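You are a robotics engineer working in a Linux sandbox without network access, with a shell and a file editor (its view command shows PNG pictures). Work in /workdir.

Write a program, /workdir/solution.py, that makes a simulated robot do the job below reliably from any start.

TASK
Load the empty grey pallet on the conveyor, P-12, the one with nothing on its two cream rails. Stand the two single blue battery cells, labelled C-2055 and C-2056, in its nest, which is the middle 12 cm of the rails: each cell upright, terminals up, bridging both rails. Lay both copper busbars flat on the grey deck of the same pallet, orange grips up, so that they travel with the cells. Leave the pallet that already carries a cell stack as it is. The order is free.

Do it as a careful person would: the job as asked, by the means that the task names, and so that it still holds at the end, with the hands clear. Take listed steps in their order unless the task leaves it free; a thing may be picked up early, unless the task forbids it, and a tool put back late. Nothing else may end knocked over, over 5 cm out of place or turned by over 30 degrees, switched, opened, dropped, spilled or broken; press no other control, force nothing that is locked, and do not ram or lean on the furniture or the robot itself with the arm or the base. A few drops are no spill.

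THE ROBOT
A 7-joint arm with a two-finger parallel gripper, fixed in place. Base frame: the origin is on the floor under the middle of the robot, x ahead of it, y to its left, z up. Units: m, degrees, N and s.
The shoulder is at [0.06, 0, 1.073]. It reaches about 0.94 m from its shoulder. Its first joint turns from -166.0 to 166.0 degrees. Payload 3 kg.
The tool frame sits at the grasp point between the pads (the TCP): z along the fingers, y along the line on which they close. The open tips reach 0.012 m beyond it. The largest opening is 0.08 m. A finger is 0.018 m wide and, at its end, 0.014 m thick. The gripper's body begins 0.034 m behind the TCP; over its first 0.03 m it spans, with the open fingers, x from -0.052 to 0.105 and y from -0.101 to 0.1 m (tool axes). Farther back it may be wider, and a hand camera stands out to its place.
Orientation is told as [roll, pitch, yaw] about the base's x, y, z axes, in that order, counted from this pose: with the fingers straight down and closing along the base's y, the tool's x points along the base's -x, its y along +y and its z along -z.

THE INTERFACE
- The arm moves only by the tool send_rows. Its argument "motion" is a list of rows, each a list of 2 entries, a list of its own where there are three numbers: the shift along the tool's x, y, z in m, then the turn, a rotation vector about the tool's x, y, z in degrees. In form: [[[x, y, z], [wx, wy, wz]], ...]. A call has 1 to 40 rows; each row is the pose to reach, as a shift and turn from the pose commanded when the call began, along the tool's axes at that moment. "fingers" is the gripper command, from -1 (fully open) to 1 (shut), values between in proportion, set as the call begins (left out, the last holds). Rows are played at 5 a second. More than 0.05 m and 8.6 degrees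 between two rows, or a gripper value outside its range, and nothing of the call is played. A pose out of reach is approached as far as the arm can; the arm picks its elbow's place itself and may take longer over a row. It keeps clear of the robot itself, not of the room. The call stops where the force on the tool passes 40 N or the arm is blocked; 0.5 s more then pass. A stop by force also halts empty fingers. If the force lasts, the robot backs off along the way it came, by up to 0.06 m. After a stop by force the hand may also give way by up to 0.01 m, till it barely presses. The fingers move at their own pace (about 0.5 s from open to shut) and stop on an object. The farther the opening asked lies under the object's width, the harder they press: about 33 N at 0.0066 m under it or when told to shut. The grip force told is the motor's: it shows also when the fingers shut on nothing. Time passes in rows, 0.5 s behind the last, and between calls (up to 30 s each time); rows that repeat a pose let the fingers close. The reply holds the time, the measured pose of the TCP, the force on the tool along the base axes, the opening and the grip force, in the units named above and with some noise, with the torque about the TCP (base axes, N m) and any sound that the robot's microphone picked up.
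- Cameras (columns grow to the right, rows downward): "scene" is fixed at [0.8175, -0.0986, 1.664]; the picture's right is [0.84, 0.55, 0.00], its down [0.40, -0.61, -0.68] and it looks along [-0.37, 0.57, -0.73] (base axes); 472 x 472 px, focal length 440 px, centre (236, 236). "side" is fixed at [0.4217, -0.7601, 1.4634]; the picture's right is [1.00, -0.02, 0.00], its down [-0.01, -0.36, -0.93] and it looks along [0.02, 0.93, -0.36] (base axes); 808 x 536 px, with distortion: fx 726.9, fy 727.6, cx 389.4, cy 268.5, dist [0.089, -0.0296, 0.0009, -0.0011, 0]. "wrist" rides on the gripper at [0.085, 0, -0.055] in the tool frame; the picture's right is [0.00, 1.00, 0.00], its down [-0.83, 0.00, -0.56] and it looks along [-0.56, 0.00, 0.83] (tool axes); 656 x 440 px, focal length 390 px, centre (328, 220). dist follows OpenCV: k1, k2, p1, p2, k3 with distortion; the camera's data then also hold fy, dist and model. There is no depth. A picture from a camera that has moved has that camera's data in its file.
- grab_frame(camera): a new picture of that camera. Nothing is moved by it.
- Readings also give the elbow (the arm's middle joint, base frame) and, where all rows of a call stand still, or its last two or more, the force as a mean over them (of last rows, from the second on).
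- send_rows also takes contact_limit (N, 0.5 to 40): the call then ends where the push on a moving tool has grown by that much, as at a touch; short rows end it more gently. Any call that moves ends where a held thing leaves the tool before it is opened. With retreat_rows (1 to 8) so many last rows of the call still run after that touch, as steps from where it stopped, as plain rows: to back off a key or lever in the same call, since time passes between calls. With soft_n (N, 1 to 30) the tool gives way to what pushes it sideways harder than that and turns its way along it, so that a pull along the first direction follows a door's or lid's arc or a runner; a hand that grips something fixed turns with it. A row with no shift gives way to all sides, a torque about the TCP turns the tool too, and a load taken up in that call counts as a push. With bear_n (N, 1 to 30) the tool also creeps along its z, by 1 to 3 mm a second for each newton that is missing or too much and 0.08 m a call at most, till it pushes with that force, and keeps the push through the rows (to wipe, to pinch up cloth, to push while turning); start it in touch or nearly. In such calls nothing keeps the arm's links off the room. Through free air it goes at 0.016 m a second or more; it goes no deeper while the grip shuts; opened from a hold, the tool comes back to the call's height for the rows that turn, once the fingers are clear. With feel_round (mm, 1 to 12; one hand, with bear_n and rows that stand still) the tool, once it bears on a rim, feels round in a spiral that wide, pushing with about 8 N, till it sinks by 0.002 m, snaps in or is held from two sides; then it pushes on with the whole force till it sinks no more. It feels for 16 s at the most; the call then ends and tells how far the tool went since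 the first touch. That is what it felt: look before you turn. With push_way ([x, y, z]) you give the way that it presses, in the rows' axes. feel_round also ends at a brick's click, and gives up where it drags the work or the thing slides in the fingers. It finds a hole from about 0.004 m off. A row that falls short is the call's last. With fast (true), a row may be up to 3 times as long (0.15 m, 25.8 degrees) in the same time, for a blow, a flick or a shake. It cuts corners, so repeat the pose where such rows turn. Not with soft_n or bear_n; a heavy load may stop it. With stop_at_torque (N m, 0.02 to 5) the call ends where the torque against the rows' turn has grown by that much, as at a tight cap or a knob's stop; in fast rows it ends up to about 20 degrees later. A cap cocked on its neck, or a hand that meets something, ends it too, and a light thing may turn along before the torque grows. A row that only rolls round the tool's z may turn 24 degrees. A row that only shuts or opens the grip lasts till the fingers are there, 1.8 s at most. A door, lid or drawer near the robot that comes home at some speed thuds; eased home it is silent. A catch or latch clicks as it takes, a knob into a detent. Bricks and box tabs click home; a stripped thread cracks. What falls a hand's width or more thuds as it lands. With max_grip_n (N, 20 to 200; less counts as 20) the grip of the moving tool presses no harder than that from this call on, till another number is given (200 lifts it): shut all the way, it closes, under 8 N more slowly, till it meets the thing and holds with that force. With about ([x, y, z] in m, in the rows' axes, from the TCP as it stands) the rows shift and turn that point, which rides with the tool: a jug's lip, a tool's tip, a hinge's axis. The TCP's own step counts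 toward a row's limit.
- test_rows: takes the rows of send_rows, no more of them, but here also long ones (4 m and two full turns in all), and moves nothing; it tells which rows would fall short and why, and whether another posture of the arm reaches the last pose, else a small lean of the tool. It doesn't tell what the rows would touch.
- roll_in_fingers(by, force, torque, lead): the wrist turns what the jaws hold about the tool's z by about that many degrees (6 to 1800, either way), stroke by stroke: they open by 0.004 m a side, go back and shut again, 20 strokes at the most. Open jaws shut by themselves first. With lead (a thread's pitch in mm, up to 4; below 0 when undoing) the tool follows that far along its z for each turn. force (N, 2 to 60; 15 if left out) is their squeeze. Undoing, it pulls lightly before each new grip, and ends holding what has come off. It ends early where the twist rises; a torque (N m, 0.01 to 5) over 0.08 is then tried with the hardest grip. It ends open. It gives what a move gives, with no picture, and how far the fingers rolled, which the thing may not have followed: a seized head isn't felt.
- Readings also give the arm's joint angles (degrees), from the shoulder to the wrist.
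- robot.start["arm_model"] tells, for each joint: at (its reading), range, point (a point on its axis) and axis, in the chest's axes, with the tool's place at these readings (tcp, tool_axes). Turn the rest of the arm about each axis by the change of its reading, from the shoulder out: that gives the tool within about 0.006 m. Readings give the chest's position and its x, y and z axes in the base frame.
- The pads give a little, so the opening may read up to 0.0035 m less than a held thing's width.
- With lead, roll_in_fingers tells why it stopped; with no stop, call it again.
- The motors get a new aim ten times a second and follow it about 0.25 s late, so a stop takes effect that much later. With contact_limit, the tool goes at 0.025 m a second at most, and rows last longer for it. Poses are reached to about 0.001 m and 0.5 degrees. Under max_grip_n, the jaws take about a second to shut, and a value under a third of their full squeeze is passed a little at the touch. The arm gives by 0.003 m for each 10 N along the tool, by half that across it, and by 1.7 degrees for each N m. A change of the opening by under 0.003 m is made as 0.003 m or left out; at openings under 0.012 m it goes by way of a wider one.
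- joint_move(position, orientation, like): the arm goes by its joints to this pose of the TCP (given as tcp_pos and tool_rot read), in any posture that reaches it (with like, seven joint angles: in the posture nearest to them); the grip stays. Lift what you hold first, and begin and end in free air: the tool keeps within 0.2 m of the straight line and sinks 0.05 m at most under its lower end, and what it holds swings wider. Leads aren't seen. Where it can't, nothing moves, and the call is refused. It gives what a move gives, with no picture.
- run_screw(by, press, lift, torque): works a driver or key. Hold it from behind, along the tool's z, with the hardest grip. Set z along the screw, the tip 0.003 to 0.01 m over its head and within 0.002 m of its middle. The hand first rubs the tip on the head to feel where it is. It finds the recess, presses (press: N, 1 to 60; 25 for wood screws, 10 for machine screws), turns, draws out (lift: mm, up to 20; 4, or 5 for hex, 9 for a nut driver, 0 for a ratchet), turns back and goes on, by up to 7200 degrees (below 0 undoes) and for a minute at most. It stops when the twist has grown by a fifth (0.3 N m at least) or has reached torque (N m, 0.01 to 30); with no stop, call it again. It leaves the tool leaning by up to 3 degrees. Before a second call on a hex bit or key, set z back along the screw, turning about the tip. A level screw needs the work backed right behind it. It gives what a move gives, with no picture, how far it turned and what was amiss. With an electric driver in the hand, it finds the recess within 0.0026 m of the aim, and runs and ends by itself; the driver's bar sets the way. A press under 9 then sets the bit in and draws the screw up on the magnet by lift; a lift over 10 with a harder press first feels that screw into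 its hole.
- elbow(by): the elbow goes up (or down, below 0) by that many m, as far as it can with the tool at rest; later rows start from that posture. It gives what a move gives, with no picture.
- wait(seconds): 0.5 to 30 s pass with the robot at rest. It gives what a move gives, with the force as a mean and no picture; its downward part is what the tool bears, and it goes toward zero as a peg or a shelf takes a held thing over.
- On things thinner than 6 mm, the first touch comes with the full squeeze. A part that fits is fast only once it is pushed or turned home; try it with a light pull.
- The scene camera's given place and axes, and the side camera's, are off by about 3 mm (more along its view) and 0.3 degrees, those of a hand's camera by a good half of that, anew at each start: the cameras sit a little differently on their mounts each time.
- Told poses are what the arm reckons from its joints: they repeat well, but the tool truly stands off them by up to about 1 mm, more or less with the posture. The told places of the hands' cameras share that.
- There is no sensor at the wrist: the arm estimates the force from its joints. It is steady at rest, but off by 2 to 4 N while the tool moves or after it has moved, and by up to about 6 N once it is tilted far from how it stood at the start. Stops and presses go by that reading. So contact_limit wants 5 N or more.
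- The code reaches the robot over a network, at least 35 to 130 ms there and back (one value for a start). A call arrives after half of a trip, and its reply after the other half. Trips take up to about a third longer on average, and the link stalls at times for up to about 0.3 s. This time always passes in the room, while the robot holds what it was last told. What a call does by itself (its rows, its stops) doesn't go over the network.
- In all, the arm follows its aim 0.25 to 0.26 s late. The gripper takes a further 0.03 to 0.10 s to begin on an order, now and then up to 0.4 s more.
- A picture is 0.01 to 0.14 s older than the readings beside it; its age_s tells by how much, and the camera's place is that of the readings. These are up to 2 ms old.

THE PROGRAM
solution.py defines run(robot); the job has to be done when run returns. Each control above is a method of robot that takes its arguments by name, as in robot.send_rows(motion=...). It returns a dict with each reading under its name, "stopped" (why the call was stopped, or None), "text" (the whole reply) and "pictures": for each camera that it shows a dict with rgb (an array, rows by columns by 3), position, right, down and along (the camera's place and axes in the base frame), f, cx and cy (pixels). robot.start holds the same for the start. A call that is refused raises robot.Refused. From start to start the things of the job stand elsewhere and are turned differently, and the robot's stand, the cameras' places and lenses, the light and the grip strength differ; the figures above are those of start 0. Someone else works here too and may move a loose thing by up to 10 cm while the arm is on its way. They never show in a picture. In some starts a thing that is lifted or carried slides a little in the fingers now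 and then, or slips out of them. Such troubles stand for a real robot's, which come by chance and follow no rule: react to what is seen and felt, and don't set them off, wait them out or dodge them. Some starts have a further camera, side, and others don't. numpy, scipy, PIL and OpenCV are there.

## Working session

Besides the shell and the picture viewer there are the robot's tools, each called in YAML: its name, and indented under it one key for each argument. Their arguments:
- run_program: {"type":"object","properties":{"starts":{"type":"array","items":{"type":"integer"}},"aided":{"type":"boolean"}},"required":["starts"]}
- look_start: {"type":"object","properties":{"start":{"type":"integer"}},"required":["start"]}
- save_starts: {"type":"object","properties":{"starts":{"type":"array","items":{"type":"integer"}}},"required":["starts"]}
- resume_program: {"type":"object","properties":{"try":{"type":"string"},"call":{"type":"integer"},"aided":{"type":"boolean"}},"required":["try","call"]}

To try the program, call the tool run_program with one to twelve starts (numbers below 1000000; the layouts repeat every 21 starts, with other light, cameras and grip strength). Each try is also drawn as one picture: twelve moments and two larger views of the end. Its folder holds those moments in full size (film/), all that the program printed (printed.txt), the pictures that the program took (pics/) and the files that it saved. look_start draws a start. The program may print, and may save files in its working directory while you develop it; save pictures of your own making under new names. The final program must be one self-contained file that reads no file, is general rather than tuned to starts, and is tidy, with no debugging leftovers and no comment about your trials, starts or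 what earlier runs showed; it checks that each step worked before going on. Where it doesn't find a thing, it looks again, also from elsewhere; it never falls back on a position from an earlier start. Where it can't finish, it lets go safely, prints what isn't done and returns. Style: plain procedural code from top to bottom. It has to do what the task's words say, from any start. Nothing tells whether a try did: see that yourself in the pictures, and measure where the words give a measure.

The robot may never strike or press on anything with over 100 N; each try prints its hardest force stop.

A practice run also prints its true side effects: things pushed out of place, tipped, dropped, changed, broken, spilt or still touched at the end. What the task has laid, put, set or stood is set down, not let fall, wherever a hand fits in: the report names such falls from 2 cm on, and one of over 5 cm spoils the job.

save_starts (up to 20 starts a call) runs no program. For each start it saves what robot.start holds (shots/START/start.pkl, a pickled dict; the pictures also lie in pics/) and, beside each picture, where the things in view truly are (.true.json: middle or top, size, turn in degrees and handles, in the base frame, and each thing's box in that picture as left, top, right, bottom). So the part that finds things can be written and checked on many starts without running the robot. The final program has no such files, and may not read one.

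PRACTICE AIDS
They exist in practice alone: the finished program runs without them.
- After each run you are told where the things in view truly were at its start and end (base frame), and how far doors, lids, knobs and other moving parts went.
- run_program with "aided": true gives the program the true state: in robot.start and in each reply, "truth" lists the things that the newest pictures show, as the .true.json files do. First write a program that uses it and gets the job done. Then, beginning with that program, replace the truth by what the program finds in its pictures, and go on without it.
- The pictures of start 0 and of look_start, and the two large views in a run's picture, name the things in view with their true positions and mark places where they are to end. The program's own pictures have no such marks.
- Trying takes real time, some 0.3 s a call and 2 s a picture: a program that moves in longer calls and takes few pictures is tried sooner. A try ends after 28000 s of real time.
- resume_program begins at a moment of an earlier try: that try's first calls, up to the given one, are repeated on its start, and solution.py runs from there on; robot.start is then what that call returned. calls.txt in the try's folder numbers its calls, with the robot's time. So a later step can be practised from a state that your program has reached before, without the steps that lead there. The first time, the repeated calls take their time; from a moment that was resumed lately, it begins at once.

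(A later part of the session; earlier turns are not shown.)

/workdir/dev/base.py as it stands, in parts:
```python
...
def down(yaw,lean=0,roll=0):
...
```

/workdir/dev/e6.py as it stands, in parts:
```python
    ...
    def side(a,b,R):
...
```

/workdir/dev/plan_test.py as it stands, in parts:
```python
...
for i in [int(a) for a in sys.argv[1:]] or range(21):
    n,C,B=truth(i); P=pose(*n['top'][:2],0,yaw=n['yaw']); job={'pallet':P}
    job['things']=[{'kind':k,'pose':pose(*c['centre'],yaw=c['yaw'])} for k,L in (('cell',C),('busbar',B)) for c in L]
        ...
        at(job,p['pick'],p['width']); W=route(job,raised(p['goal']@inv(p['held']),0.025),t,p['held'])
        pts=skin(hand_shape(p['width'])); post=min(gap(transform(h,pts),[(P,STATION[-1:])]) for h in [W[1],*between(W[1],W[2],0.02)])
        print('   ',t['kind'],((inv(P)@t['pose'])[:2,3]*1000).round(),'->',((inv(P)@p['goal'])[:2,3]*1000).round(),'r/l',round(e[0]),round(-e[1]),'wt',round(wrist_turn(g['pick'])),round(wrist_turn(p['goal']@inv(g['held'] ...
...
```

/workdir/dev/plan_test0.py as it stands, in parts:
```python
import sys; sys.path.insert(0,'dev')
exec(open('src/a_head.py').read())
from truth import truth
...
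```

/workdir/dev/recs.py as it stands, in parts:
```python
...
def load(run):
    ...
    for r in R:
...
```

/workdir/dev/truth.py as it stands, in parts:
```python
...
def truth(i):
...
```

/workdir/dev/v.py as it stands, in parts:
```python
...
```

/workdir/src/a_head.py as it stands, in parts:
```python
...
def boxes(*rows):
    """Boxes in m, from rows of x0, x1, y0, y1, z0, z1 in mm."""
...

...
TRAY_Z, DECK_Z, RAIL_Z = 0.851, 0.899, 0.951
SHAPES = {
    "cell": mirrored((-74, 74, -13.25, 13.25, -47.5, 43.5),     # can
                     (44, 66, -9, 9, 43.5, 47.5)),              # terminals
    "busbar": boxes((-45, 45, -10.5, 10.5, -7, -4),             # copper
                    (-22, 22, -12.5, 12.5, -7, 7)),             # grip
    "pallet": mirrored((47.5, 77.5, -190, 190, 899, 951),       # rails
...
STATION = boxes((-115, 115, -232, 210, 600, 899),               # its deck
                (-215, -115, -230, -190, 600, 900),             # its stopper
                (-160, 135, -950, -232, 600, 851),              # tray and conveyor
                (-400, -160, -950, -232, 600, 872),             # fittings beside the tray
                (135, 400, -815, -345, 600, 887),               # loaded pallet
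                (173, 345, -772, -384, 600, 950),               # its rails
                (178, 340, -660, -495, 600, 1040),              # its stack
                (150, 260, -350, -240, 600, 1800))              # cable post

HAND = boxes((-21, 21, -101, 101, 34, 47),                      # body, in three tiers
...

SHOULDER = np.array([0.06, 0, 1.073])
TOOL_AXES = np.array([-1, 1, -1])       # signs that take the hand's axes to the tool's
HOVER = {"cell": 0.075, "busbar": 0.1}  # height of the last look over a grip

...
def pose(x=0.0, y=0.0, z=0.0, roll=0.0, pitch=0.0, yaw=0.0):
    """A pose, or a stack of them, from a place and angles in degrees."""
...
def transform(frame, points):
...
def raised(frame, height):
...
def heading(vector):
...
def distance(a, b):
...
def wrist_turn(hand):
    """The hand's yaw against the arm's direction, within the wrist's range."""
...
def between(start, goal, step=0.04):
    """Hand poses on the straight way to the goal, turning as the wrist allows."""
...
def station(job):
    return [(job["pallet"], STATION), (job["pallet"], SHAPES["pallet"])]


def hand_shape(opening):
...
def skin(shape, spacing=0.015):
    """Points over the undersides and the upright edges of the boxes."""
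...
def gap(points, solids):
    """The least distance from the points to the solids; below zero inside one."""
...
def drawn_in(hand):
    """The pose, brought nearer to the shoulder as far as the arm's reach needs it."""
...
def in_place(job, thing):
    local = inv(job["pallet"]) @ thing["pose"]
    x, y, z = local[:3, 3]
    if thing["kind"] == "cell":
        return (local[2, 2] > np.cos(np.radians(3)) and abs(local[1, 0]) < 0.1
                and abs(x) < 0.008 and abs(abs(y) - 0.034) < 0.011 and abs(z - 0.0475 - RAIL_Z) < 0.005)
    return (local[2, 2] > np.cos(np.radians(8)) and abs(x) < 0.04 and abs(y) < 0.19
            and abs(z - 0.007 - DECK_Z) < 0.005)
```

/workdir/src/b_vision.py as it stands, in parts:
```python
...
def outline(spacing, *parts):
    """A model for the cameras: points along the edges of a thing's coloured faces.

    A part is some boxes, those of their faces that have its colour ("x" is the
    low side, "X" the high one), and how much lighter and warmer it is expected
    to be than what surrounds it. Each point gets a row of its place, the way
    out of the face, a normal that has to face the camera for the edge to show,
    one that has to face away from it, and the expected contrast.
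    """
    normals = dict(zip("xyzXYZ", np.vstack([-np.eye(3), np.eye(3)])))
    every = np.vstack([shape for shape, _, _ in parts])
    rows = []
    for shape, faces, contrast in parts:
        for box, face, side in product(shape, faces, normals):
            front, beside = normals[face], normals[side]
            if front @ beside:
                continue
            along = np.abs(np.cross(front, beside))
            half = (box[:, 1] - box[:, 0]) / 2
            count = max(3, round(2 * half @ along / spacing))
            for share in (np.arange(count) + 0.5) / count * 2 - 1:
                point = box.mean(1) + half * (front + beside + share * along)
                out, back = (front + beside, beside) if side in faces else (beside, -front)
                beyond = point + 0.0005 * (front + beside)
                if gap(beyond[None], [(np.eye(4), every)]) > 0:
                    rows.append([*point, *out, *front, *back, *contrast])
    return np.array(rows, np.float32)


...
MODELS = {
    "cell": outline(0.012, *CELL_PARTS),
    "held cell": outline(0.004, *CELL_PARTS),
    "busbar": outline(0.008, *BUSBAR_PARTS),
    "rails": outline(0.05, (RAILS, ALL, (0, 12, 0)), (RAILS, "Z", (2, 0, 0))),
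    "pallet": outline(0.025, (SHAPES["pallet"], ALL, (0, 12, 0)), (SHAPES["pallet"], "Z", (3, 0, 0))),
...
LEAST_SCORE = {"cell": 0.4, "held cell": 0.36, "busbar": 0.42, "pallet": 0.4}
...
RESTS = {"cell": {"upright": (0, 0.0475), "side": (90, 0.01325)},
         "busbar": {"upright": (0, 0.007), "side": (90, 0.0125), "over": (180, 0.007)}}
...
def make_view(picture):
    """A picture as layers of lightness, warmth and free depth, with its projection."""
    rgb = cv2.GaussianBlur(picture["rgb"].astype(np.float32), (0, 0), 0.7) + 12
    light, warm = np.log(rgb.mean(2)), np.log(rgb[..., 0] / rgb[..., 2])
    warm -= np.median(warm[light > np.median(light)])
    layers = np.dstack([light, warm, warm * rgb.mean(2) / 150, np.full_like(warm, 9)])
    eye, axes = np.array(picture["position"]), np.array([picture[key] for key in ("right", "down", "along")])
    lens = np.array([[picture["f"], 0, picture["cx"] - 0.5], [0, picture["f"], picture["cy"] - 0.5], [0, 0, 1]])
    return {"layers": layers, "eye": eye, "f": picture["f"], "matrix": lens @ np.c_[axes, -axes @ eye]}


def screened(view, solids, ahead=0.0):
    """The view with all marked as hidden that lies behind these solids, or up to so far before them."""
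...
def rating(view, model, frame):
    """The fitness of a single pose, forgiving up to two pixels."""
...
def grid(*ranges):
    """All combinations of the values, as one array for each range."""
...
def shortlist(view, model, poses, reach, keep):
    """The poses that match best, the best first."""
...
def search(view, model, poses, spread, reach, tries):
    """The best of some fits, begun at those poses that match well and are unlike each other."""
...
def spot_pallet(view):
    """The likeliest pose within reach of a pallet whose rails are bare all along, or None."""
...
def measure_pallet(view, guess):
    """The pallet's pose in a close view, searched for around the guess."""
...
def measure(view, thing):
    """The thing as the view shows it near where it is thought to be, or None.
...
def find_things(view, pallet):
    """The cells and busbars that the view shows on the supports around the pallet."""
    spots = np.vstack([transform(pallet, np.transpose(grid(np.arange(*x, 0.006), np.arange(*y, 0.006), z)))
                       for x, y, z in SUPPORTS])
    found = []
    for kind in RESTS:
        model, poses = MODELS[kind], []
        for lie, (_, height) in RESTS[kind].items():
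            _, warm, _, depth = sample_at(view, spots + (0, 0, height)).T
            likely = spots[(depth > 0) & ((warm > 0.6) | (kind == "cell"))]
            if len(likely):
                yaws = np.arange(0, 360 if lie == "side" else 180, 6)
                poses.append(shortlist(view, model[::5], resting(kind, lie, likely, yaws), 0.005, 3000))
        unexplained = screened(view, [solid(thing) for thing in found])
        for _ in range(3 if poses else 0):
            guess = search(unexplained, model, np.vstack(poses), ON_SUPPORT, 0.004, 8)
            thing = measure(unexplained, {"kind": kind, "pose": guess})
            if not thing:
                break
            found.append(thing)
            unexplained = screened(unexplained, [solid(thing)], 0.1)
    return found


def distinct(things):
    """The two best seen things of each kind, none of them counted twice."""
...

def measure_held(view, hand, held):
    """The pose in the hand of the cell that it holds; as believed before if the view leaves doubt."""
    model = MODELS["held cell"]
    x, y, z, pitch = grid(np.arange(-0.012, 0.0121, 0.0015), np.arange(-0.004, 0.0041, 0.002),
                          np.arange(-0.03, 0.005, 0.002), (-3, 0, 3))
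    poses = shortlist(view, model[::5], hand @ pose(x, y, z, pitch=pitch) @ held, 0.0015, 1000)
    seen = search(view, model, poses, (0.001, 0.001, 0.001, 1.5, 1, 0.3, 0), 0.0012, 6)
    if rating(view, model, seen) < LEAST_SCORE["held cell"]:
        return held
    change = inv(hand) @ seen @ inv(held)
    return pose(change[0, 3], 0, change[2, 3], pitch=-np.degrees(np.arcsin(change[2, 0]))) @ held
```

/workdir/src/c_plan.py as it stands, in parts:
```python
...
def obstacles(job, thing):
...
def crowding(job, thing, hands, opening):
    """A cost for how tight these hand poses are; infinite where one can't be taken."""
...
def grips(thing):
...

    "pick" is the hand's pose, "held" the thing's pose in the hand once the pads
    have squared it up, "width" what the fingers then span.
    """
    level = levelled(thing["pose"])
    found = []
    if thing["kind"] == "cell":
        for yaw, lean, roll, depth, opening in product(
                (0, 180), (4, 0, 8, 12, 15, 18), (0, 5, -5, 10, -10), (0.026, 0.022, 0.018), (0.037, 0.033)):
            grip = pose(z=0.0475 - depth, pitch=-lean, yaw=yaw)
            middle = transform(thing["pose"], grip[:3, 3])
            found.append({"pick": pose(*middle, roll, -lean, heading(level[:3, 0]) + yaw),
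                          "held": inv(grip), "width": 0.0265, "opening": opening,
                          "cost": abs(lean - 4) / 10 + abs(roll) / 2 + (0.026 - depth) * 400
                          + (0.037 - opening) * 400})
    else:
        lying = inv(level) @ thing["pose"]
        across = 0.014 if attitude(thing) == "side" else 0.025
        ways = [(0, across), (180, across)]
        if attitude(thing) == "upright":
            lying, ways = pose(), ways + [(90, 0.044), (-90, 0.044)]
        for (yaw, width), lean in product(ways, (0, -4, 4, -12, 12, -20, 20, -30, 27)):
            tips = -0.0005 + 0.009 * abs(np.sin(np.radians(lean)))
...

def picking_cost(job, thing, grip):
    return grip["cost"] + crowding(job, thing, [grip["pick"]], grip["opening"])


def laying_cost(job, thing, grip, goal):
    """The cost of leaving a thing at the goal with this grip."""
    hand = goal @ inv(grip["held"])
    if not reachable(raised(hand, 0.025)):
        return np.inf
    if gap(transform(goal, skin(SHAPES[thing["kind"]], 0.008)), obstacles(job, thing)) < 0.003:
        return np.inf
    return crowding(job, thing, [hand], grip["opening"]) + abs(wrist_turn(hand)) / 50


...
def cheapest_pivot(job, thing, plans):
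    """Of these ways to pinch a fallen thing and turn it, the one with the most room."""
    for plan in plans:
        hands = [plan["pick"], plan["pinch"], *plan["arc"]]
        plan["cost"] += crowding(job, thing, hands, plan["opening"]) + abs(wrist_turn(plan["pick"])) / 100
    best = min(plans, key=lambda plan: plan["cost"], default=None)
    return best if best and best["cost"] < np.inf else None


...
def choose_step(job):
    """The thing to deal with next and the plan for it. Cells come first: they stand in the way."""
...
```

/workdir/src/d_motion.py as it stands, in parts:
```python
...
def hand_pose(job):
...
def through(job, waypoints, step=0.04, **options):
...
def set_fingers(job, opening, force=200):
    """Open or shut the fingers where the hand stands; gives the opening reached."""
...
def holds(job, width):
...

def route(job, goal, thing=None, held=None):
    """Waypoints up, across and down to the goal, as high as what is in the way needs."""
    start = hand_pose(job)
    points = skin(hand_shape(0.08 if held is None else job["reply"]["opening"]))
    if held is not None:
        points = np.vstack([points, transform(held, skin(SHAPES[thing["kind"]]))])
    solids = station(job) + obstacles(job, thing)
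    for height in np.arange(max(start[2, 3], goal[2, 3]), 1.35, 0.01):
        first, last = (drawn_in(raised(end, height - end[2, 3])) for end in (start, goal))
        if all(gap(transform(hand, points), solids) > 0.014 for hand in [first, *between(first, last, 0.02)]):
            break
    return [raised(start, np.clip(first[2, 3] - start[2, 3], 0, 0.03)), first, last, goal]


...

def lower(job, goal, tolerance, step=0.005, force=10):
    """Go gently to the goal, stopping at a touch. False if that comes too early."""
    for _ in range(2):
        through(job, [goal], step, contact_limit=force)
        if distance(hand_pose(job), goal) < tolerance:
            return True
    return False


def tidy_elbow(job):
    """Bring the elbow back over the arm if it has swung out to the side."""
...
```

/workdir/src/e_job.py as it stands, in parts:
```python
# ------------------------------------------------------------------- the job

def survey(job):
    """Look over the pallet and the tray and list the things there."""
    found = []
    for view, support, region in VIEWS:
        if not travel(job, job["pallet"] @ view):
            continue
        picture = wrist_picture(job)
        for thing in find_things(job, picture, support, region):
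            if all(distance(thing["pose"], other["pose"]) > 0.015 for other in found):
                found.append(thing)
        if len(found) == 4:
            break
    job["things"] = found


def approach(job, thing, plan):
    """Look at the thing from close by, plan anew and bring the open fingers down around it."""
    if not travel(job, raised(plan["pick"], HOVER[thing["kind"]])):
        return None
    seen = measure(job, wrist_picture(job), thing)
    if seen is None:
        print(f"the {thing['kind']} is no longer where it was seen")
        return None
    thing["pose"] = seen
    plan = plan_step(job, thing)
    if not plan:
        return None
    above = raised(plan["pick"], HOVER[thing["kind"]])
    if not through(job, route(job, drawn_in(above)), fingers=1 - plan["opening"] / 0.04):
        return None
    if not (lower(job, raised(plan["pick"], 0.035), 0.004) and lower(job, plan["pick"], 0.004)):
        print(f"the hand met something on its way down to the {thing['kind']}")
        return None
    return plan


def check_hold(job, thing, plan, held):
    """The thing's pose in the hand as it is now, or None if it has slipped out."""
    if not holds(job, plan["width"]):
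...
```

```bash
cd /workdir && python - <<'EOF'
s=open('src/a_head.py').read()
s=s.replace('''                (178, 340, -660, -495, 600, 1040),              # its stack
                (150, 260, -350, -240, 600, 1800))              # cable post
''','''                (178, 340, -660, -495, 600, 1040))              # its stack
POST = boxes((150, 260, -350, -240, 600, 1800))                 # cable post
''')
s=s.replace('''    return [(job["pallet"], STATION), (job["pallet"], SHAPES["pallet"])]''','''    return [(job["pallet"], shape) for shape in (STATION, SHAPES["pallet"], POST)]''')
s=s.replace('''SHOULDER = np.array''','''# Where the hand stands to look, in the pallet's frame: at the pallet, at the tray, then from other sides.
VIEWS = [(-0.045, -0.02, 1.17, 0), (-0.18, -0.57, 1.151, 0), (-0.05, -0.36, 1.17, -90),
         (-0.06, -0.68, 1.17, 90), (-0.04, -0.3, 1.17, 90), (-0.02, 0.1, 1.17, -90)]

SHOULDER = np.array''')
s=s.replace('''HOVER = {"cell": 0.075, "busbar": 0.1}  # height of the last look over a grip''','''HOVER = {"cell": 0.075, "busbar": 0.1}  # distance of the last look from a grip
RELEASE = 0.012                         # how far the fingers open to let go''')
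s=s.replace('''abs(z - 0.007 - DECK_Z) < 0.005)''','''abs(z - 0.007 - DECK_Z) < 0.008)''')
open('src/a_head.py','w').write(s)

s=open('src/b_vision.py').read()
a=s.index('def measure_held')
s=s[:a]+'''def measure_held(view, hand, held, along, down):
    """The pose in the hand of the cell that it holds; as believed before if the view leaves doubt.

    It is searched for up to so far along its length and so far down.
    """
    model = MODELS["held cell"]
    x, y, z, pitch = grid(np.arange(-along, along, 0.0015), np.linspace(-0.004, 0.004, 5),
                          np.arange(-down, 0.005, 0.002), (-3, 0, 3))
    poses = shortlist(view, model[::5], hand @ pose(x, y, z, pitch=pitch) @ held, 0.0015, 1000)
    seen = search(view, model, poses, (0.001, 0.001, 0.001, 1.5, 1, 0.3, 0), 0.0012, 6)
    if rating(view, model, seen) < LEAST_SCORE["held cell"]:
        return held
    change = inv(hand) @ seen @ inv(held)
    return pose(change[0, 3], 0, change[2, 3], pitch=-np.degrees(np.arcsin(change[2, 0]))) @ held
'''
s=s.replace('''    found = []
    for kind in RESTS:
        model, poses = MODELS[kind], []''','''    view = screened(view, [(pallet, SHAPES["pallet"])])
    found = []
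    for kind in RESTS:
        model, poses = MODELS[kind], []''')
s=s.replace('''    low side, "X" the high one), and how much lighter and warmer it is expected
    to be than what surrounds it. Each point gets a row of its place, the way
    out of the face, a normal that has to face the camera for the edge to show,
    one that has to face away from it, and the expected contrast.''','''    low side, "X" the high one), and how much it is expected to exceed what
    surrounds it in lightness, warmth and chroma. Each point gets a row of its
    place, the way out of the face, a normal that has to face the camera for the
    edge to show, one that has to face away from it, and the expected contrast.''')
s=s.replace('"""A picture as layers of lightness, warmth and free depth, with its projection."""','"""A picture as layers of lightness, warmth, chroma and free depth, with its projection."""')
open('src/b_vision.py','w').write(s)

s=open('src/c_plan.py').read()
s=s.replace('''(0.026, 0.022, 0.018), (0.037, 0.033)):''','''(0.026, 0.022, 0.018),
                (0.044, 0.037, 0.033)):''')
s=s.replace('''                          + (0.037 - opening) * 400})''','''                          + {0.044: 0, 0.037: 1, 0.033: 2.6}[opening]})''')
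s=s.replace('''def picking_cost(job, thing, grip):
    return grip["cost"] + crowding(job, thing, [grip["pick"]], grip["opening"])
''','''def distrust(job, pick):
    """A cost for each earlier try at much the same pose that has failed."""
    return 4 * sum(distance(pick, tried) < 0.012 and norm(pick[:3, :3] - tried[:3, :3]) < 0.08
                   for tried in job["failed"])


def picking_cost(job, thing, grip):
    return grip["cost"] + distrust(job, grip["pick"]) + crowding(job, thing, [grip["pick"]], grip["opening"])
''')
s=s.replace('''    return crowding(job, thing, [hand], grip["opening"]) + abs(wrist_turn(hand)) / 50''','''    return crowding(job, thing, [hand], grip["width"] + RELEASE) + abs(wrist_turn(hand)) / 50''')
s=s.replace('''        plan["cost"] += crowding(job, thing, hands, plan["opening"]) + abs(wrist_turn(plan["pick"])) / 100''','''        plan["cost"] += crowding(job, thing, hands, plan["opening"]) + distrust(job, plan["pick"])
        plan["cost"] += abs(wrist_turn(plan["pick"])) / 100''')
open('src/c_plan.py','w').write(s)

s=open('src/d_motion.py').read()
a=s.index('def route'); b=s.index('def lower')
s=s[:a]+'''def room(hands, points, solids):
    return min(gap(transform(hand, points), solids) for hand in hands)


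def route(job, goal, thing=None, held=None):
    """Waypoints up, aside, across and down to the goal: wide of the post and over all else."""
    start = hand_pose(job)
    points = skin(hand_shape(0.08 if held is None else job["reply"]["opening"]))
    if held is not None:
        points = np.vstack([points, transform(held, skin(SHAPES[thing["kind"]]))])
    *solids, post = obstacles(job, thing) + station(job)
    sidestep = max((pose(*(-width * job["pallet"][:3, 0])) for width in (0, 0.03, 0.06, 0.09)),
                   key=lambda step: round(min(0.04, room(between(step @ start, goal, 0.02), points, [post])), 2))
    for height in np.arange(max(start[2, 3], goal[2, 3]), 1.35, 0.01):
        first, aside, last = (drawn_in(raised(hand, height - hand[2, 3]))
                              for hand in (start, sidestep @ start, goal))
        if room([first, *between(first, aside, 0.02), *between(aside, last, 0.02)], points, solids) > 0.014:
            break
    return [raised(start, np.clip(first[2, 3] - start[2, 3], 0, 0.03)), first, aside, last, goal]


def travel(job, goal):
    """Take the empty hand to the goal, or as far over it as is free, opening it once it has risen clear."""
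    waypoints = route(job, drawn_in(goal))
    if room(waypoints[-1:], skin(hand_shape(0.08)), obstacles(job, None) + station(job)[:-1]) < 0.01:
        waypoints.pop()
    if distance(hand_pose(job), waypoints[1]) > 0.005 and not through(job, waypoints[:2], 0.015):
        return False
    return through(job, waypoints[2:], fingers=-1)


'''+s[b:]
open('src/d_motion.py','w').write(s)

open('src/e_job.py','w').write('''# ------------------------------------------------------------------- the job

def look(job):
    """A view from the wrist camera, with what the hand hides marked."""
    hand = hand_pose(job)
    picture = job["robot"].grab_frame(camera="wrist")["pictures"]["wrist"]
    view = make_view(dict(picture, position=picture["position"] - job["bias"] * hand[:3, 2]))
    return screened(view, [(hand, hand_shape(job["reply"]["opening"]))])


def viewpoint(job, view):
    return job["pallet"] @ pose(*view[:3], yaw=view[3])


def find_pallet(job):
    """Spot the empty pallet from afar and measure it from close by. False if no look shows it.

    The height at which it appears tells how far the wrist camera is off its told place.
    """
    for azimuth in (None, 0, 40, 80, -40):
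        if azimuth is not None:
            through(job, [raised(hand_pose(job), 1.25 - hand_pose(job)[2, 3]),
                          pose(yaw=azimuth) @ pose(0.45, 0, 1.25)])
        for camera in ("scene", "wrist"):
            job["pallet"] = spot_pallet(make_view(job["robot"].grab_frame(camera=camera)["pictures"][camera]))
            if job["pallet"] is None or not travel(job, viewpoint(job, VIEWS[0])):
                continue
            view = look(job)
            seen = measure_pallet(view, job["pallet"])
            if rating(view, MODELS["pallet"], seen) > LEAST_SCORE["pallet"]:
                job["bias"] = seen[2, 3]
                job["pallet"] = raised(seen, -job["bias"])
                return True
    return False


def check_pallet(job, view):
    """Follow the pallet if the view shows that it stands elsewhere now."""
    score = rating(view, MODELS["pallet"], job["pallet"])
    if score < 0.25:
        seen = measure_pallet(view, job["pallet"])
        if rating(view, MODELS["pallet"], seen) > score + 0.15:
            job["pallet"] = raised(seen, -seen[2, 3])


def survey(job, least_views):
    """List the things on the pallet and the tray, looking from further sides while one is missing."""
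    found = []
    for count, place in enumerate(VIEWS, 1):
        if travel(job, viewpoint(job, place)):
            view = look(job)
            if count == 1:
                check_pallet(job, view)
            found += find_things(view, job["pallet"])
        if count >= least_views and len(distinct(found)) == 4:
            break
    job["things"] = distinct(found)


def approach(job, thing, plan):
    """Look at the thing from close by, plan anew and bring the hand over it. Gives the new plan, or None."""
    hover = HOVER[thing["kind"]]
    if not travel(job, plan["pick"] @ pose(z=hover)):
        return None
    seen = measure(screened(look(job), obstacles(job, thing) + [(job["pallet"], SHAPES["pallet"])]), thing)
    if seen is None:
        print(f"The {thing['kind']} is not where it was seen.")
        return None
    thing.update(seen)
    plan = None if in_place(job, thing) else plan_step(job, thing)
    if plan and through(job, route(job, drawn_in(raised(plan["pick"], hover))), fingers=1 - plan["opening"] / 0.04):
        return plan
    return None


def check_hold(job, thing, plan, along, down):
    """The thing's pose in the hand as it is now, or None if the fingers don't have it."""
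    if not holds(job, plan["width"]):
        print(f"The {thing['kind']} is not in the fingers.")
        return None
    if thing["kind"] == "busbar":
        return plan["held"]
    return measure_held(look(job), hand_pose(job), plan["held"], along, down)


def set_down(job, target, width):
    """Lower the hand till what it holds rests; where that comes too high, try a little to each side."""
    for shift in (0, 0.003, -0.003, 0):
        hand = pose(*(shift * job["pallet"][:3, 0])) @ target
        height = max(0.015, hand_pose(job)[2, 3] - target[2, 3] + 0.004) if job["reply"]["stopped"] else 0.015
        through(job, [raised(hand, height)], 0.005, contact_limit=12)
        if lower(job, raised(hand, -0.02), 0.024, step=0.002, force=8) or not holds(job, width):
            return


def carry(job, thing, plan):
    """Take the thing that the fingers are around and set it down at the plan's goal.

    If it slides in the fingers as it is lifted, or the way is barred, it is set back.
    """
    set_fingers(job, 0)
    held = check_hold(job, thing, plan, 0.06, 0.004)
    if held is None or abs(held[0, 3] - plan["held"][0, 3]) > 0.008:
        return False
    through(job, route(job, raised(plan["goal"] @ inv(held), 0.025), thing, held)[:2], 0.02)
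    held = check_hold(job, thing, plan, 0.012, 0.03)
    if held is None:
        return False
    firm = distance(held, plan["held"]) < 0.01
    arrived = firm and through(job, route(job, raised(plan["goal"] @ inv(held), 0.025), thing, held), 0.03)
    goal = plan["goal"] if arrived else plan["pick"] @ plan["held"]
    if not arrived and holds(job, plan["width"]):
        print(f"The {thing['kind']} is set back, to be taken anew.")
        through(job, route(job, raised(goal @ inv(held), 0.025), thing, held), 0.02)
    held = check_hold(job, thing, plan, 0.012, 0.03)
    if held is None:
        return False
    set_down(job, goal @ inv(held), plan["width"])
    thing["pose"] = hand_pose(job) @ held
    return arrived


def pivot(job, thing, plan):
    """Pinch the fallen thing that the fingers are beside and turn it along the plan's arc."""
    through(job, [plan["pinch"]], 0.003)
    set_fingers(job, 0, force=25)
    if not holds(job, plan["width"]):
        print(f"The fallen {thing['kind']} is not in the fingers.")
        return False
    return through(job, plan["arc"], 0.008)


def let_go(job, width):
    """Open the fingers a little and draw the hand up."""
    set_fingers(job, min(0.08, max(width, job["reply"]["opening"]) + RELEASE))
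    hand = hand_pose(job)
    through(job, [raised(hand, 0.03), drawn_in(raised(hand, 0.06))], 0.015)


def take_step(job, thing, plan):
    """Do the next step for a thing. False if it didn't go through."""
    first, plan = plan, approach(job, thing, plan)
    if not plan:
        job["failed"].append(first["pick"])
        return False
    if lower(job, raised(plan["pick"], 0.035), 0.004) and lower(job, plan["pick"], 0.004):
        done = (pivot if "arc" in plan else carry)(job, thing, plan)
        let_go(job, plan["width"])
    else:
        print(f"The hand met something on its way down to the {thing['kind']}.")
        job["failed"].append(plan["pick"])
        done = False
        through(job, [drawn_in(raised(hand_pose(job), 0.05))], 0.015)
    return done


def report(job):
    for kind, name in (("cell", "cells stand in the nest"), ("busbar", "busbars lie on the deck")):
        count = sum(thing["kind"] == kind and in_place(job, thing) for thing in job["things"])
        print(f"{'Done' if count == 2 else 'Not done'}: {count} of 2 {name}.")


def run(robot):
    job = {"robot": robot, "reply": robot.start, "bias": 0.0, "things": [], "failed": []}
    if not find_pallet(job):
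        print("Not done: the empty pallet was not found, so nothing is loaded.")
        return
    setbacks = 0
    for steps_left in range(MOST_STEPS, -1, -1):
        survey(job, setbacks)
        loaded = sum(in_place(job, thing) for thing in job["things"])
        if loaded == 4 or setbacks == MOST_SETBACKS or not steps_left:
            break
        tidy_elbow(job)
        thing, plan = choose_step(job)
        setbacks = 0 if thing and take_step(job, thing, plan) else setbacks + 1
    report(job)
''')
s=open('src/a_head.py').read()
s=s.replace('''RELEASE = 0.012                         # how far the fingers open to let go''','''RELEASE = 0.012                         # how far the fingers open to let go
MOST_STEPS, MOST_SETBACKS = 24, 6       # in all, and failed ones in a row''')
open('src/a_head.py','w').write(s)
EOF
cat > dev/hooks_log.py <<'EOF'


# ---- development: pictures, truth and decisions recorded; nothing is changed
import pickle,inspect,time
_log=open('log.txt','w'); _print=print; _rec=[]; _notes=[]
def _l(*a): _print(*a,file=_log,flush=True)
def print(*a): _l(*a); _notes.append(' '.join(map(str,a)))
_NAMES={'battery cell':'cell','copper busbar':'busbar'}
class _Robot:
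    def __init__(s,r): s.r=r; s.last=None; s.truth=r.start.get('truth',[])
    def __getattr__(s,k): return getattr(s.r,k)
    def grab_frame(s,**k):
        s.last=s.r.grab_frame(**k); s.truth=s.last.get('truth',[]); return s.last
_look=look
def look(job):
    v=_look(job); R=job['robot']; p=R.last['pictures']['wrist']
    rec={k:x for k,x in p.items() if k!='rgb'}; rec['png']=cv2.imencode('.png',p['rgb'][:,:,::-1])[1].tobytes()
    rec.update(truth=R.truth,tag=inspect.stack()[1].function,hand=hand_pose(job),opening=job['reply']['opening'],pallet=job.get('pallet'),bias=job['bias'],t=job['reply']['t'],joints=job['reply']['joint angles'])
    _rec.append(rec); _l('pic',len(_rec)-1,rec['tag'],job['reply']['t'],np.round(job['reply']['joint angles']).astype(int).tolist())
    return v
def _show(job,t):
    L=inv(job['pallet'])@t['pose']; s='%s %s yaw %d tilt %d sc %.2f'%(t['kind'],(L[:3,3]*1000).round().astype(int).tolist(),heading(L[:3,0]),np.degrees(np.arccos(np.clip(L[2,2],-1,1))),t.get('score',0))
    T=[x for r in _rec[-3:][::-1] for x in r['truth'] if _NAMES.get(x['name'])==t['kind'] and norm(np.array(x['centre'])-t['pose'][:3,3])<0.02]
    if T: s+=' err %s/%d'%(((t['pose'][:3,3]-T[0]['centre'])*1000).round().astype(int).tolist(),T[0]['tilt'])
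    return s
_find_pallet=find_pallet
def find_pallet(job):
    ok=_find_pallet(job); n=[t for t in job['robot'].start.get('truth',[]) if t['name']=='pallet P-12 nest']
    if ok and n:
        d=inv(pose(*n[0]['top'][:2],0,yaw=n[0]['yaw']))@job['pallet']; _l('pallet err',(d[:2,3]*1000).round(1),round(heading(d[:3,0]),2),'bias',round(job['bias']*1000,1))
    return ok
_survey=survey
def survey(job,n):
    _survey(job,n)
    for t in job['things']: _l('   ',_show(job,t),'IN' if in_place(job,t) else '')
_plan_step=plan_step
def plan_step(job,t):
    p=_plan_step(job,t); _l('   close',_show(job,t))
    if p: _l('   plan',[round(a) for a in Rotation.from_matrix((inv(job['pallet'])@p['pick'])[:3,:3]).as_euler('xyz',degrees=True)],p['width'],round(p['opening'],3),'cost %.1f'%p['cost'],'arc' if 'arc' in p else ((inv(job['pallet'])@p['goal'])[:2,3]*1000).round())
    return p
_held=measure_held
def measure_held(view,hand,held,a,d):
    h=_held(view,hand,held,a,d); _rec[-1].update(held=held,kind='cell')
    T=[np.array(x['centre']) for x in _rec[-1]['truth'] if x['name']=='battery cell' and norm(np.array(x['centre'])-hand[:3,3])<0.09]
    c=h@inv(held)
    _l('   held','DOUBT' if h is held else '',((h-held)[:3:2,3]*1000).round(1),'pitch %.1f'%np.degrees(np.arcsin(c[2,0])),'true',[((transform(inv(hand),x)-held[:3,3])[::2]*1000).round(1) for x in T])
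    if h is held: _notes.append('doubt')
    return h
_follow=follow
def follow(job,path,**o):
    ok=_follow(job,path,**o); h=hand_pose(job)
    e=(h[:3,3]-path[-1][:3,3])*1000
    if (not ok or norm(e)>2.5) and job.get('pallet') is not None: _l('   follow',ok,e.round(1),(job['reply']['stopped'] or '')[:50],((inv(job['pallet'])@h)[:3,3]*1000).round(),job['reply']['contact_force'],o)
    return ok
_run=run
def run(robot):
    try: _run(_Robot(robot))
    finally:
        pickle.dump(_rec,open('rec.pkl','wb')); _print(' | '.join(n for n in _notes if not n.startswith('Done'))[:400])
EOF
cat > build.sh <<'EOF'
#!/bin/bash
# build.sh [hook]: joins the sources into solution.py
cd /workdir
python - "$@" <<'PY'
import sys
parts=[open(f'src/{k}.py').read().strip('\n') for k in ('a_head','b_vision','c_plan','d_motion','e_job')]
s='\n\n\n'.join(parts)+'\n'
for h in sys.argv[1:]: s+=open(f'dev/{h}.py').read()
open('solution.py','w').write(s)
PY
python -c "import solution"
EOF
chmod +x build.sh; ./build.sh hooks_log; sed -i "s/job={'pallet':P}/job={'pallet':P,'failed':[]}/; s/STATION\[-1:\]/POST/; s/\[W\[1\],\*between(W\[1\],W\[2\],0.02)\]/[W[1],*between(W[2],W[3],0.02)]/" dev/plan_test.py; OMP_NUM_THREADS=1 python dev/plan_test.py 3 5 10 14 16 17 20
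cat > /tmp/sp.py <<'EOF'
exec(open('/workdir/dev/v.py').read())
for i in range(40):
    st=pickle.load(open(f'/workdir/shots/{i}/start.pkl','rb')); n,_,_=truth(i); T=pose(*n['top'][:2],0,yaw=n['yaw']); t0=time.time()
    g=spot_pallet(make_view(st['pictures']['scene']))
    print(i,None if g is None else np.r_[(inv(T)@g)[:2,3]*1000,heading((inv(T)@g)[:3,0])].round().astype(int),end='; ')
print(time.time()-t0)
EOF
OMP_NUM_THREADS=1 python /tmp/sp.py
```

```text
layout 3
    cell [ -87. -531.] -> [-0. 34.] r/l 0 15 wt 31 -30 w 0.0265 0.044 cost 2.0 h 1.055 post 133 0.5s
    cell [ -23. -448.] -> [  0. -34.] r/l 0 8 wt -9 -26 w 0.0265 0.044 cost 4.0 h 1.055 post 109 0.2s
    busbar [  60. -614.] -> [ -19. -154.] r/l 0 -12 wt 130 -18 w 0.044 0.058 cost 7.5 h 1.034 post 39 0.5s
    busbar [  18. -733.] -> [  13. -154.] r/l 0 -12 wt 160 163 w 0.044 0.058 cost 8.5 h 1.034 post 35 0.4s
layout 5
    cell [  27. -494.] -> [ 0. 34.] r/l 0 0 wt -68 -25 w 0.0265 0.037 cost 14.0 h 1.063 post 46 2.2s
    cell [ -23. -489.] -> [  0. -34.] r/l 0 4 wt -71 -20 w 0.0265 0.044 cost 4.1 h 1.055 post 63 0.2s
    busbar [ -79. -655.] -> [  13. -154.] r/l 0 0 wt -33 -11 w 0.044 0.058 cost 2.0 h 1.033 post 82 0.5s
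    busbar [  42. -715.] -> [ -19. -154.] r/l 0 -12 wt 172 -11 w 0.044 0.058 cost 7.8 h 1.034 post 36 0.4s
layout 10
    cell [  35. -550.] -> [ 0. 34.] r/l 0 4 wt -48 -29 w 0.0265 0.044 cost 1.0 h 1.055 post 48 0.3s
    cell [ -64. -474.] -> [  0. -34.] r/l 0 4 wt 88 -24 w 0.0265 0.044 cost 4.4 h 1.055 post 97 0.2s
    busbar [ -88. -642.] -> [  13. -154.] r/l 0 0 wt -81 -15 w 0.044 0.058 cost 2.4 h 1.033 post 81 0.6s
    busbar [  23. -668.] -> [ -19. -154.] r/l 0 -4 wt -64 -15 w 0.044 0.058 cost 5.5 h 1.033 post 44 0.5s
layout 14
    cell [ -30. -448.] -> [ 0. 34.] r/l 0 8 wt 10 -27 w 0.0265 0.044 cost 1.0 h 1.055 post 114 0.3s
    cell [  57. -571.] -> [  0. -34.] r/l 5 4 wt -79 -22 w 0.0265 0.044 cost 6.7 h 1.055 post 51 0.2s
    busbar [ -16. -577.] -> [  13. -154.] r/l 0 0 wt 38 -14 w 0.044 0.058 cost 2.4 h 1.033 post 81 0.5s
    busbar [ -36. -672.] -> [ -19. -154.] r/l 0 -4 wt 90 -14 w 0.044 0.058 cost 5.7 h 1.033 post 84 0.5s
layout 16
    cell [  29. -591.] -> [ 0. 34.] r/l 0 4 wt 29 -26 w 0.0265 0.044 cost 0.8 h 1.055 post 79 0.3s
    cell [  73. -482.] -> [  0. -34.] r/l 0 4 wt -55 -21 w 0.0265 0.044 cost 4.6 h 1.055 post 38 0.2s
    busbar [ -62. -710.] -> [  13. -154.] r/l 0 0 wt -21 -11 w 0.044 0.058 cost 1.9 h 1.033 post 81 0.5s
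    busbar [  84. -727.] -> [ -25. -490.] r/l 0 20 wt -16 18 w 0.025 0.039 cost 8.5 h 0.927 post 115 1.8s
    busbar [ -25. -490.] -> [ -19. -154.] r/l 0 -4 wt -72 -12 w 0.044 0.058 cost 5.5 h 1.033 post 64 0.4s
layout 17
    cell [  45. -437.] -> [ 0. 34.] r/l 0 8 wt 10 -27 w 0.0265 0.044 cost 1.0 h 1.055 post 66 0.3s
    cell [  47. -639.] -> [  0. -34.] r/l 5 8 wt -68 -22 w 0.0265 0.044 cost 7.0 h 1.055 post 44 0.2s
    busbar [  -5. -588.] -> [  13. -154.] r/l 0 0 wt 4 -14 w 0.044 0.058 cost 2.1 h 1.033 post 81 0.5s
    busbar [ -81. -618.] -> [ -19. -154.] r/l 0 -4 wt 29 -14 w 0.044 0.058 cost 5.1 h 1.033 post 93 0.4s
layout 20
    cell [ -96. -544.] -> [ 0. 34.] r/l 0 4 wt -33 -25 w 0.0265 0.044 cost 0.8 h 1.055 post 119 0.3s
    cell [  54. -469.] -> [  0. -34.] r/l 0 4 wt 65 -20 w 0.0265 0.044 cost 4.0 h 1.055 post 36 0.2s
    busbar [ -76. -676.] -> [  13. -154.] r/l 0 0 wt 6 -11 w 0.044 0.058 cost 1.7 h 1.033 post 81 0.5s
    busbar [  12. -631.] -> [ -19. -154.] r/l 0 0 wt 13 -11 w 0.044 0.058 cost 5.4 h 1.033 post 91 0.4s
0 [-14 -18   0]; 1 [  3 -17   1]; 2 [-4 -1  2]; 3 [-1 23  0]; 4 [  3 -57   0]; 5 [-4  6 -1]; 6 [3 8 1]; 7 [11 -1  0]; 8 [  7 -11   1]; 9 [  1 -74   1]; 10 [  7 -11   1]; 11 [  7 -11   1]; 12 [-9 22  0]; 13 [  3 -17   1]; 14 [  0 -33  -1]; 15 [ -6 -18   0]; 16 [-7 -7  2]; 17 [11 -1  0]; 18 [-6  4  1]; 19 [ -7 -37   0]; 20 [  3 -22  -1]; 21 [-4 -8  0]; 22 [ 3 -2  2]; 23 [  7 -11   1]; 24 [-1  2 -1]; 25 [-12  18   0]; 26 [-3  7 -1]; 27 [3 8 1]; 28 [  0 -11   0]; 29 [ -4 -64  -2]; 30 [  1 -31   0]; 31 [  7 -33   0]; 32 [  7 -11   1]; 33 [  1 -10   2]; 34 [  3 -17   1]; 35 [ 0 10  1]; 36 [ -6 -18  -5]; 37 [-7  8 -2]; 38 [-11  -1   1]; 39 [ 4 -7  0]; 1.218430519104004
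```

run_program:
  starts: [100,101,102,103]
  aided: true

```text
start 100: the program ran to its end; ended at 254 s after 98 calls; force stops 0; side effects: none; picture: runs/022_start100/film.png
truly, at the start (base frame, m): copper busbar middle [0.645, -0.423, 0.859], turned 33.0 degrees; workpiece pallet middle [0.707, 0.278, 0.916], turned 0.0 degrees; copper busbar middle [0.791, -0.44, 0.86], turned 133.0 degrees; battery cell middle [0.78, -0.195, 0.9], turned -70.0 degrees; pallet P-12 nest top [0.707, 0.287, 0.951], turned 0.0 degrees; battery cell middle [0.736, -0.304, 0.9], turned 5.0 degrees
truly, at the end (base frame, m): copper busbar middle [0.719, 0.133, 0.906], turned 90.0 degrees; workpiece pallet middle [0.707, 0.278, 0.916], turned 0.0 degrees; copper busbar middle [0.688, 0.13, 0.906], turned -91.0 degrees; battery cell middle [0.707, 0.253, 0.998], turned 0.0 degrees; pallet P-12 nest top [0.707, 0.287, 0.951], turned 0.0 degrees; battery cell middle [0.707, 0.321, 0.998], turned 0.0 degrees

start 101: the program ran to its end; ended at 220 s after 89 calls; force stops 0; side effects: none; picture: runs/022_start101/film.png
truly, at the start (base frame, m): copper busbar middle [0.712, 0.244, 0.858], turned 140.0 degrees; workpiece pallet middle [0.339, 0.732, 0.916], turned 45.0 degrees; copper busbar middle [0.744, 0.319, 0.858], turned 119.0 degrees; battery cell middle [0.673, 0.461, 0.9], turned -133.0 degrees; pallet P-12 nest top [0.332, 0.738, 0.951], turned 45.0 degrees; battery cell middle [0.817, 0.319, 0.898], turned -45.0 degrees
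truly, at the end (base frame, m): copper busbar middle [0.428, 0.615, 0.906], turned 135.0 degrees; workpiece pallet middle [0.339, 0.732, 0.916], turned 45.0 degrees; copper busbar middle [0.451, 0.637, 0.906], turned 135.0 degrees; battery cell middle [0.309, 0.761, 0.998], turned -135.0 degrees; pallet P-12 nest top [0.332, 0.738, 0.951], turned 45.0 degrees; battery cell middle [0.357, 0.713, 0.998], turned 45.0 degrees

start 102: the program ran to its end; ended at 238 s after 94 calls; force stops 0; side effects: none; picture: runs/022_start102/film.png
truly, at the start (base frame, m): copper busbar middle [0.82, 0.059, 0.858], turned -145.0 degrees; workpiece pallet middle [0.339, 0.59, 0.916], turned 45.0 degrees; copper busbar middle [0.836, 0.16, 0.858], turned -49.0 degrees; battery cell middle [0.657, 0.262, 0.898], turned 45.0 degrees; pallet P-12 nest top [0.332, 0.597, 0.951], turned 45.0 degrees; battery cell middle [0.672, 0.171, 0.9], turned -130.0 degrees
truly, at the end (base frame, m): copper busbar middle [0.427, 0.472, 0.906], turned -44.0 degrees; workpiece pallet middle [0.339, 0.59, 0.916], turned 45.0 degrees; copper busbar middle [0.452, 0.497, 0.906], turned -45.0 degrees; battery cell middle [0.308, 0.619, 0.998], turned 45.0 degrees; pallet P-12 nest top [0.332, 0.597, 0.951], turned 45.0 degrees; battery cell middle [0.358, 0.571, 0.998], turned -135.0 degrees
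The busbar is not in the fingers.

start 103: the program ran to its end; ended at 410 s after 156 calls; force stops 0; side effects: none; picture: runs/022_start103/film.png
truly, at the start (base frame, m): copper busbar middle [0.663, -0.403, 0.858], turned 99.0 degrees; workpiece pallet middle [0.707, 0.278, 0.916], turned 0.0 degrees; copper busbar middle [0.75, -0.341, 0.858], turned 75.0 degrees; battery cell middle [0.672, -0.16, 0.9], turned 0.0 degrees; pallet P-12 nest top [0.707, 0.287, 0.951], turned 0.0 degrees; battery cell middle [0.713, -0.236, 0.9], turned 165.0 degrees
truly, at the end (base frame, m): copper busbar middle [0.689, 0.133, 0.906], turned 90.0 degrees; workpiece pallet middle [0.707, 0.278, 0.916], turned 0.0 degrees; copper busbar middle [0.719, 0.133, 0.906], turned 90.0 degrees; battery cell middle [0.707, 0.253, 0.998], turned 0.0 degrees; pallet P-12 nest top [0.707, 0.287, 0.951], turned 0.0 degrees; battery cell middle [0.707, 0.321, 0.998], turned 180.0 degrees
The cell is not in the fingers. | The busbar is not in the fingers. | The busbar is not in the fingers.
```

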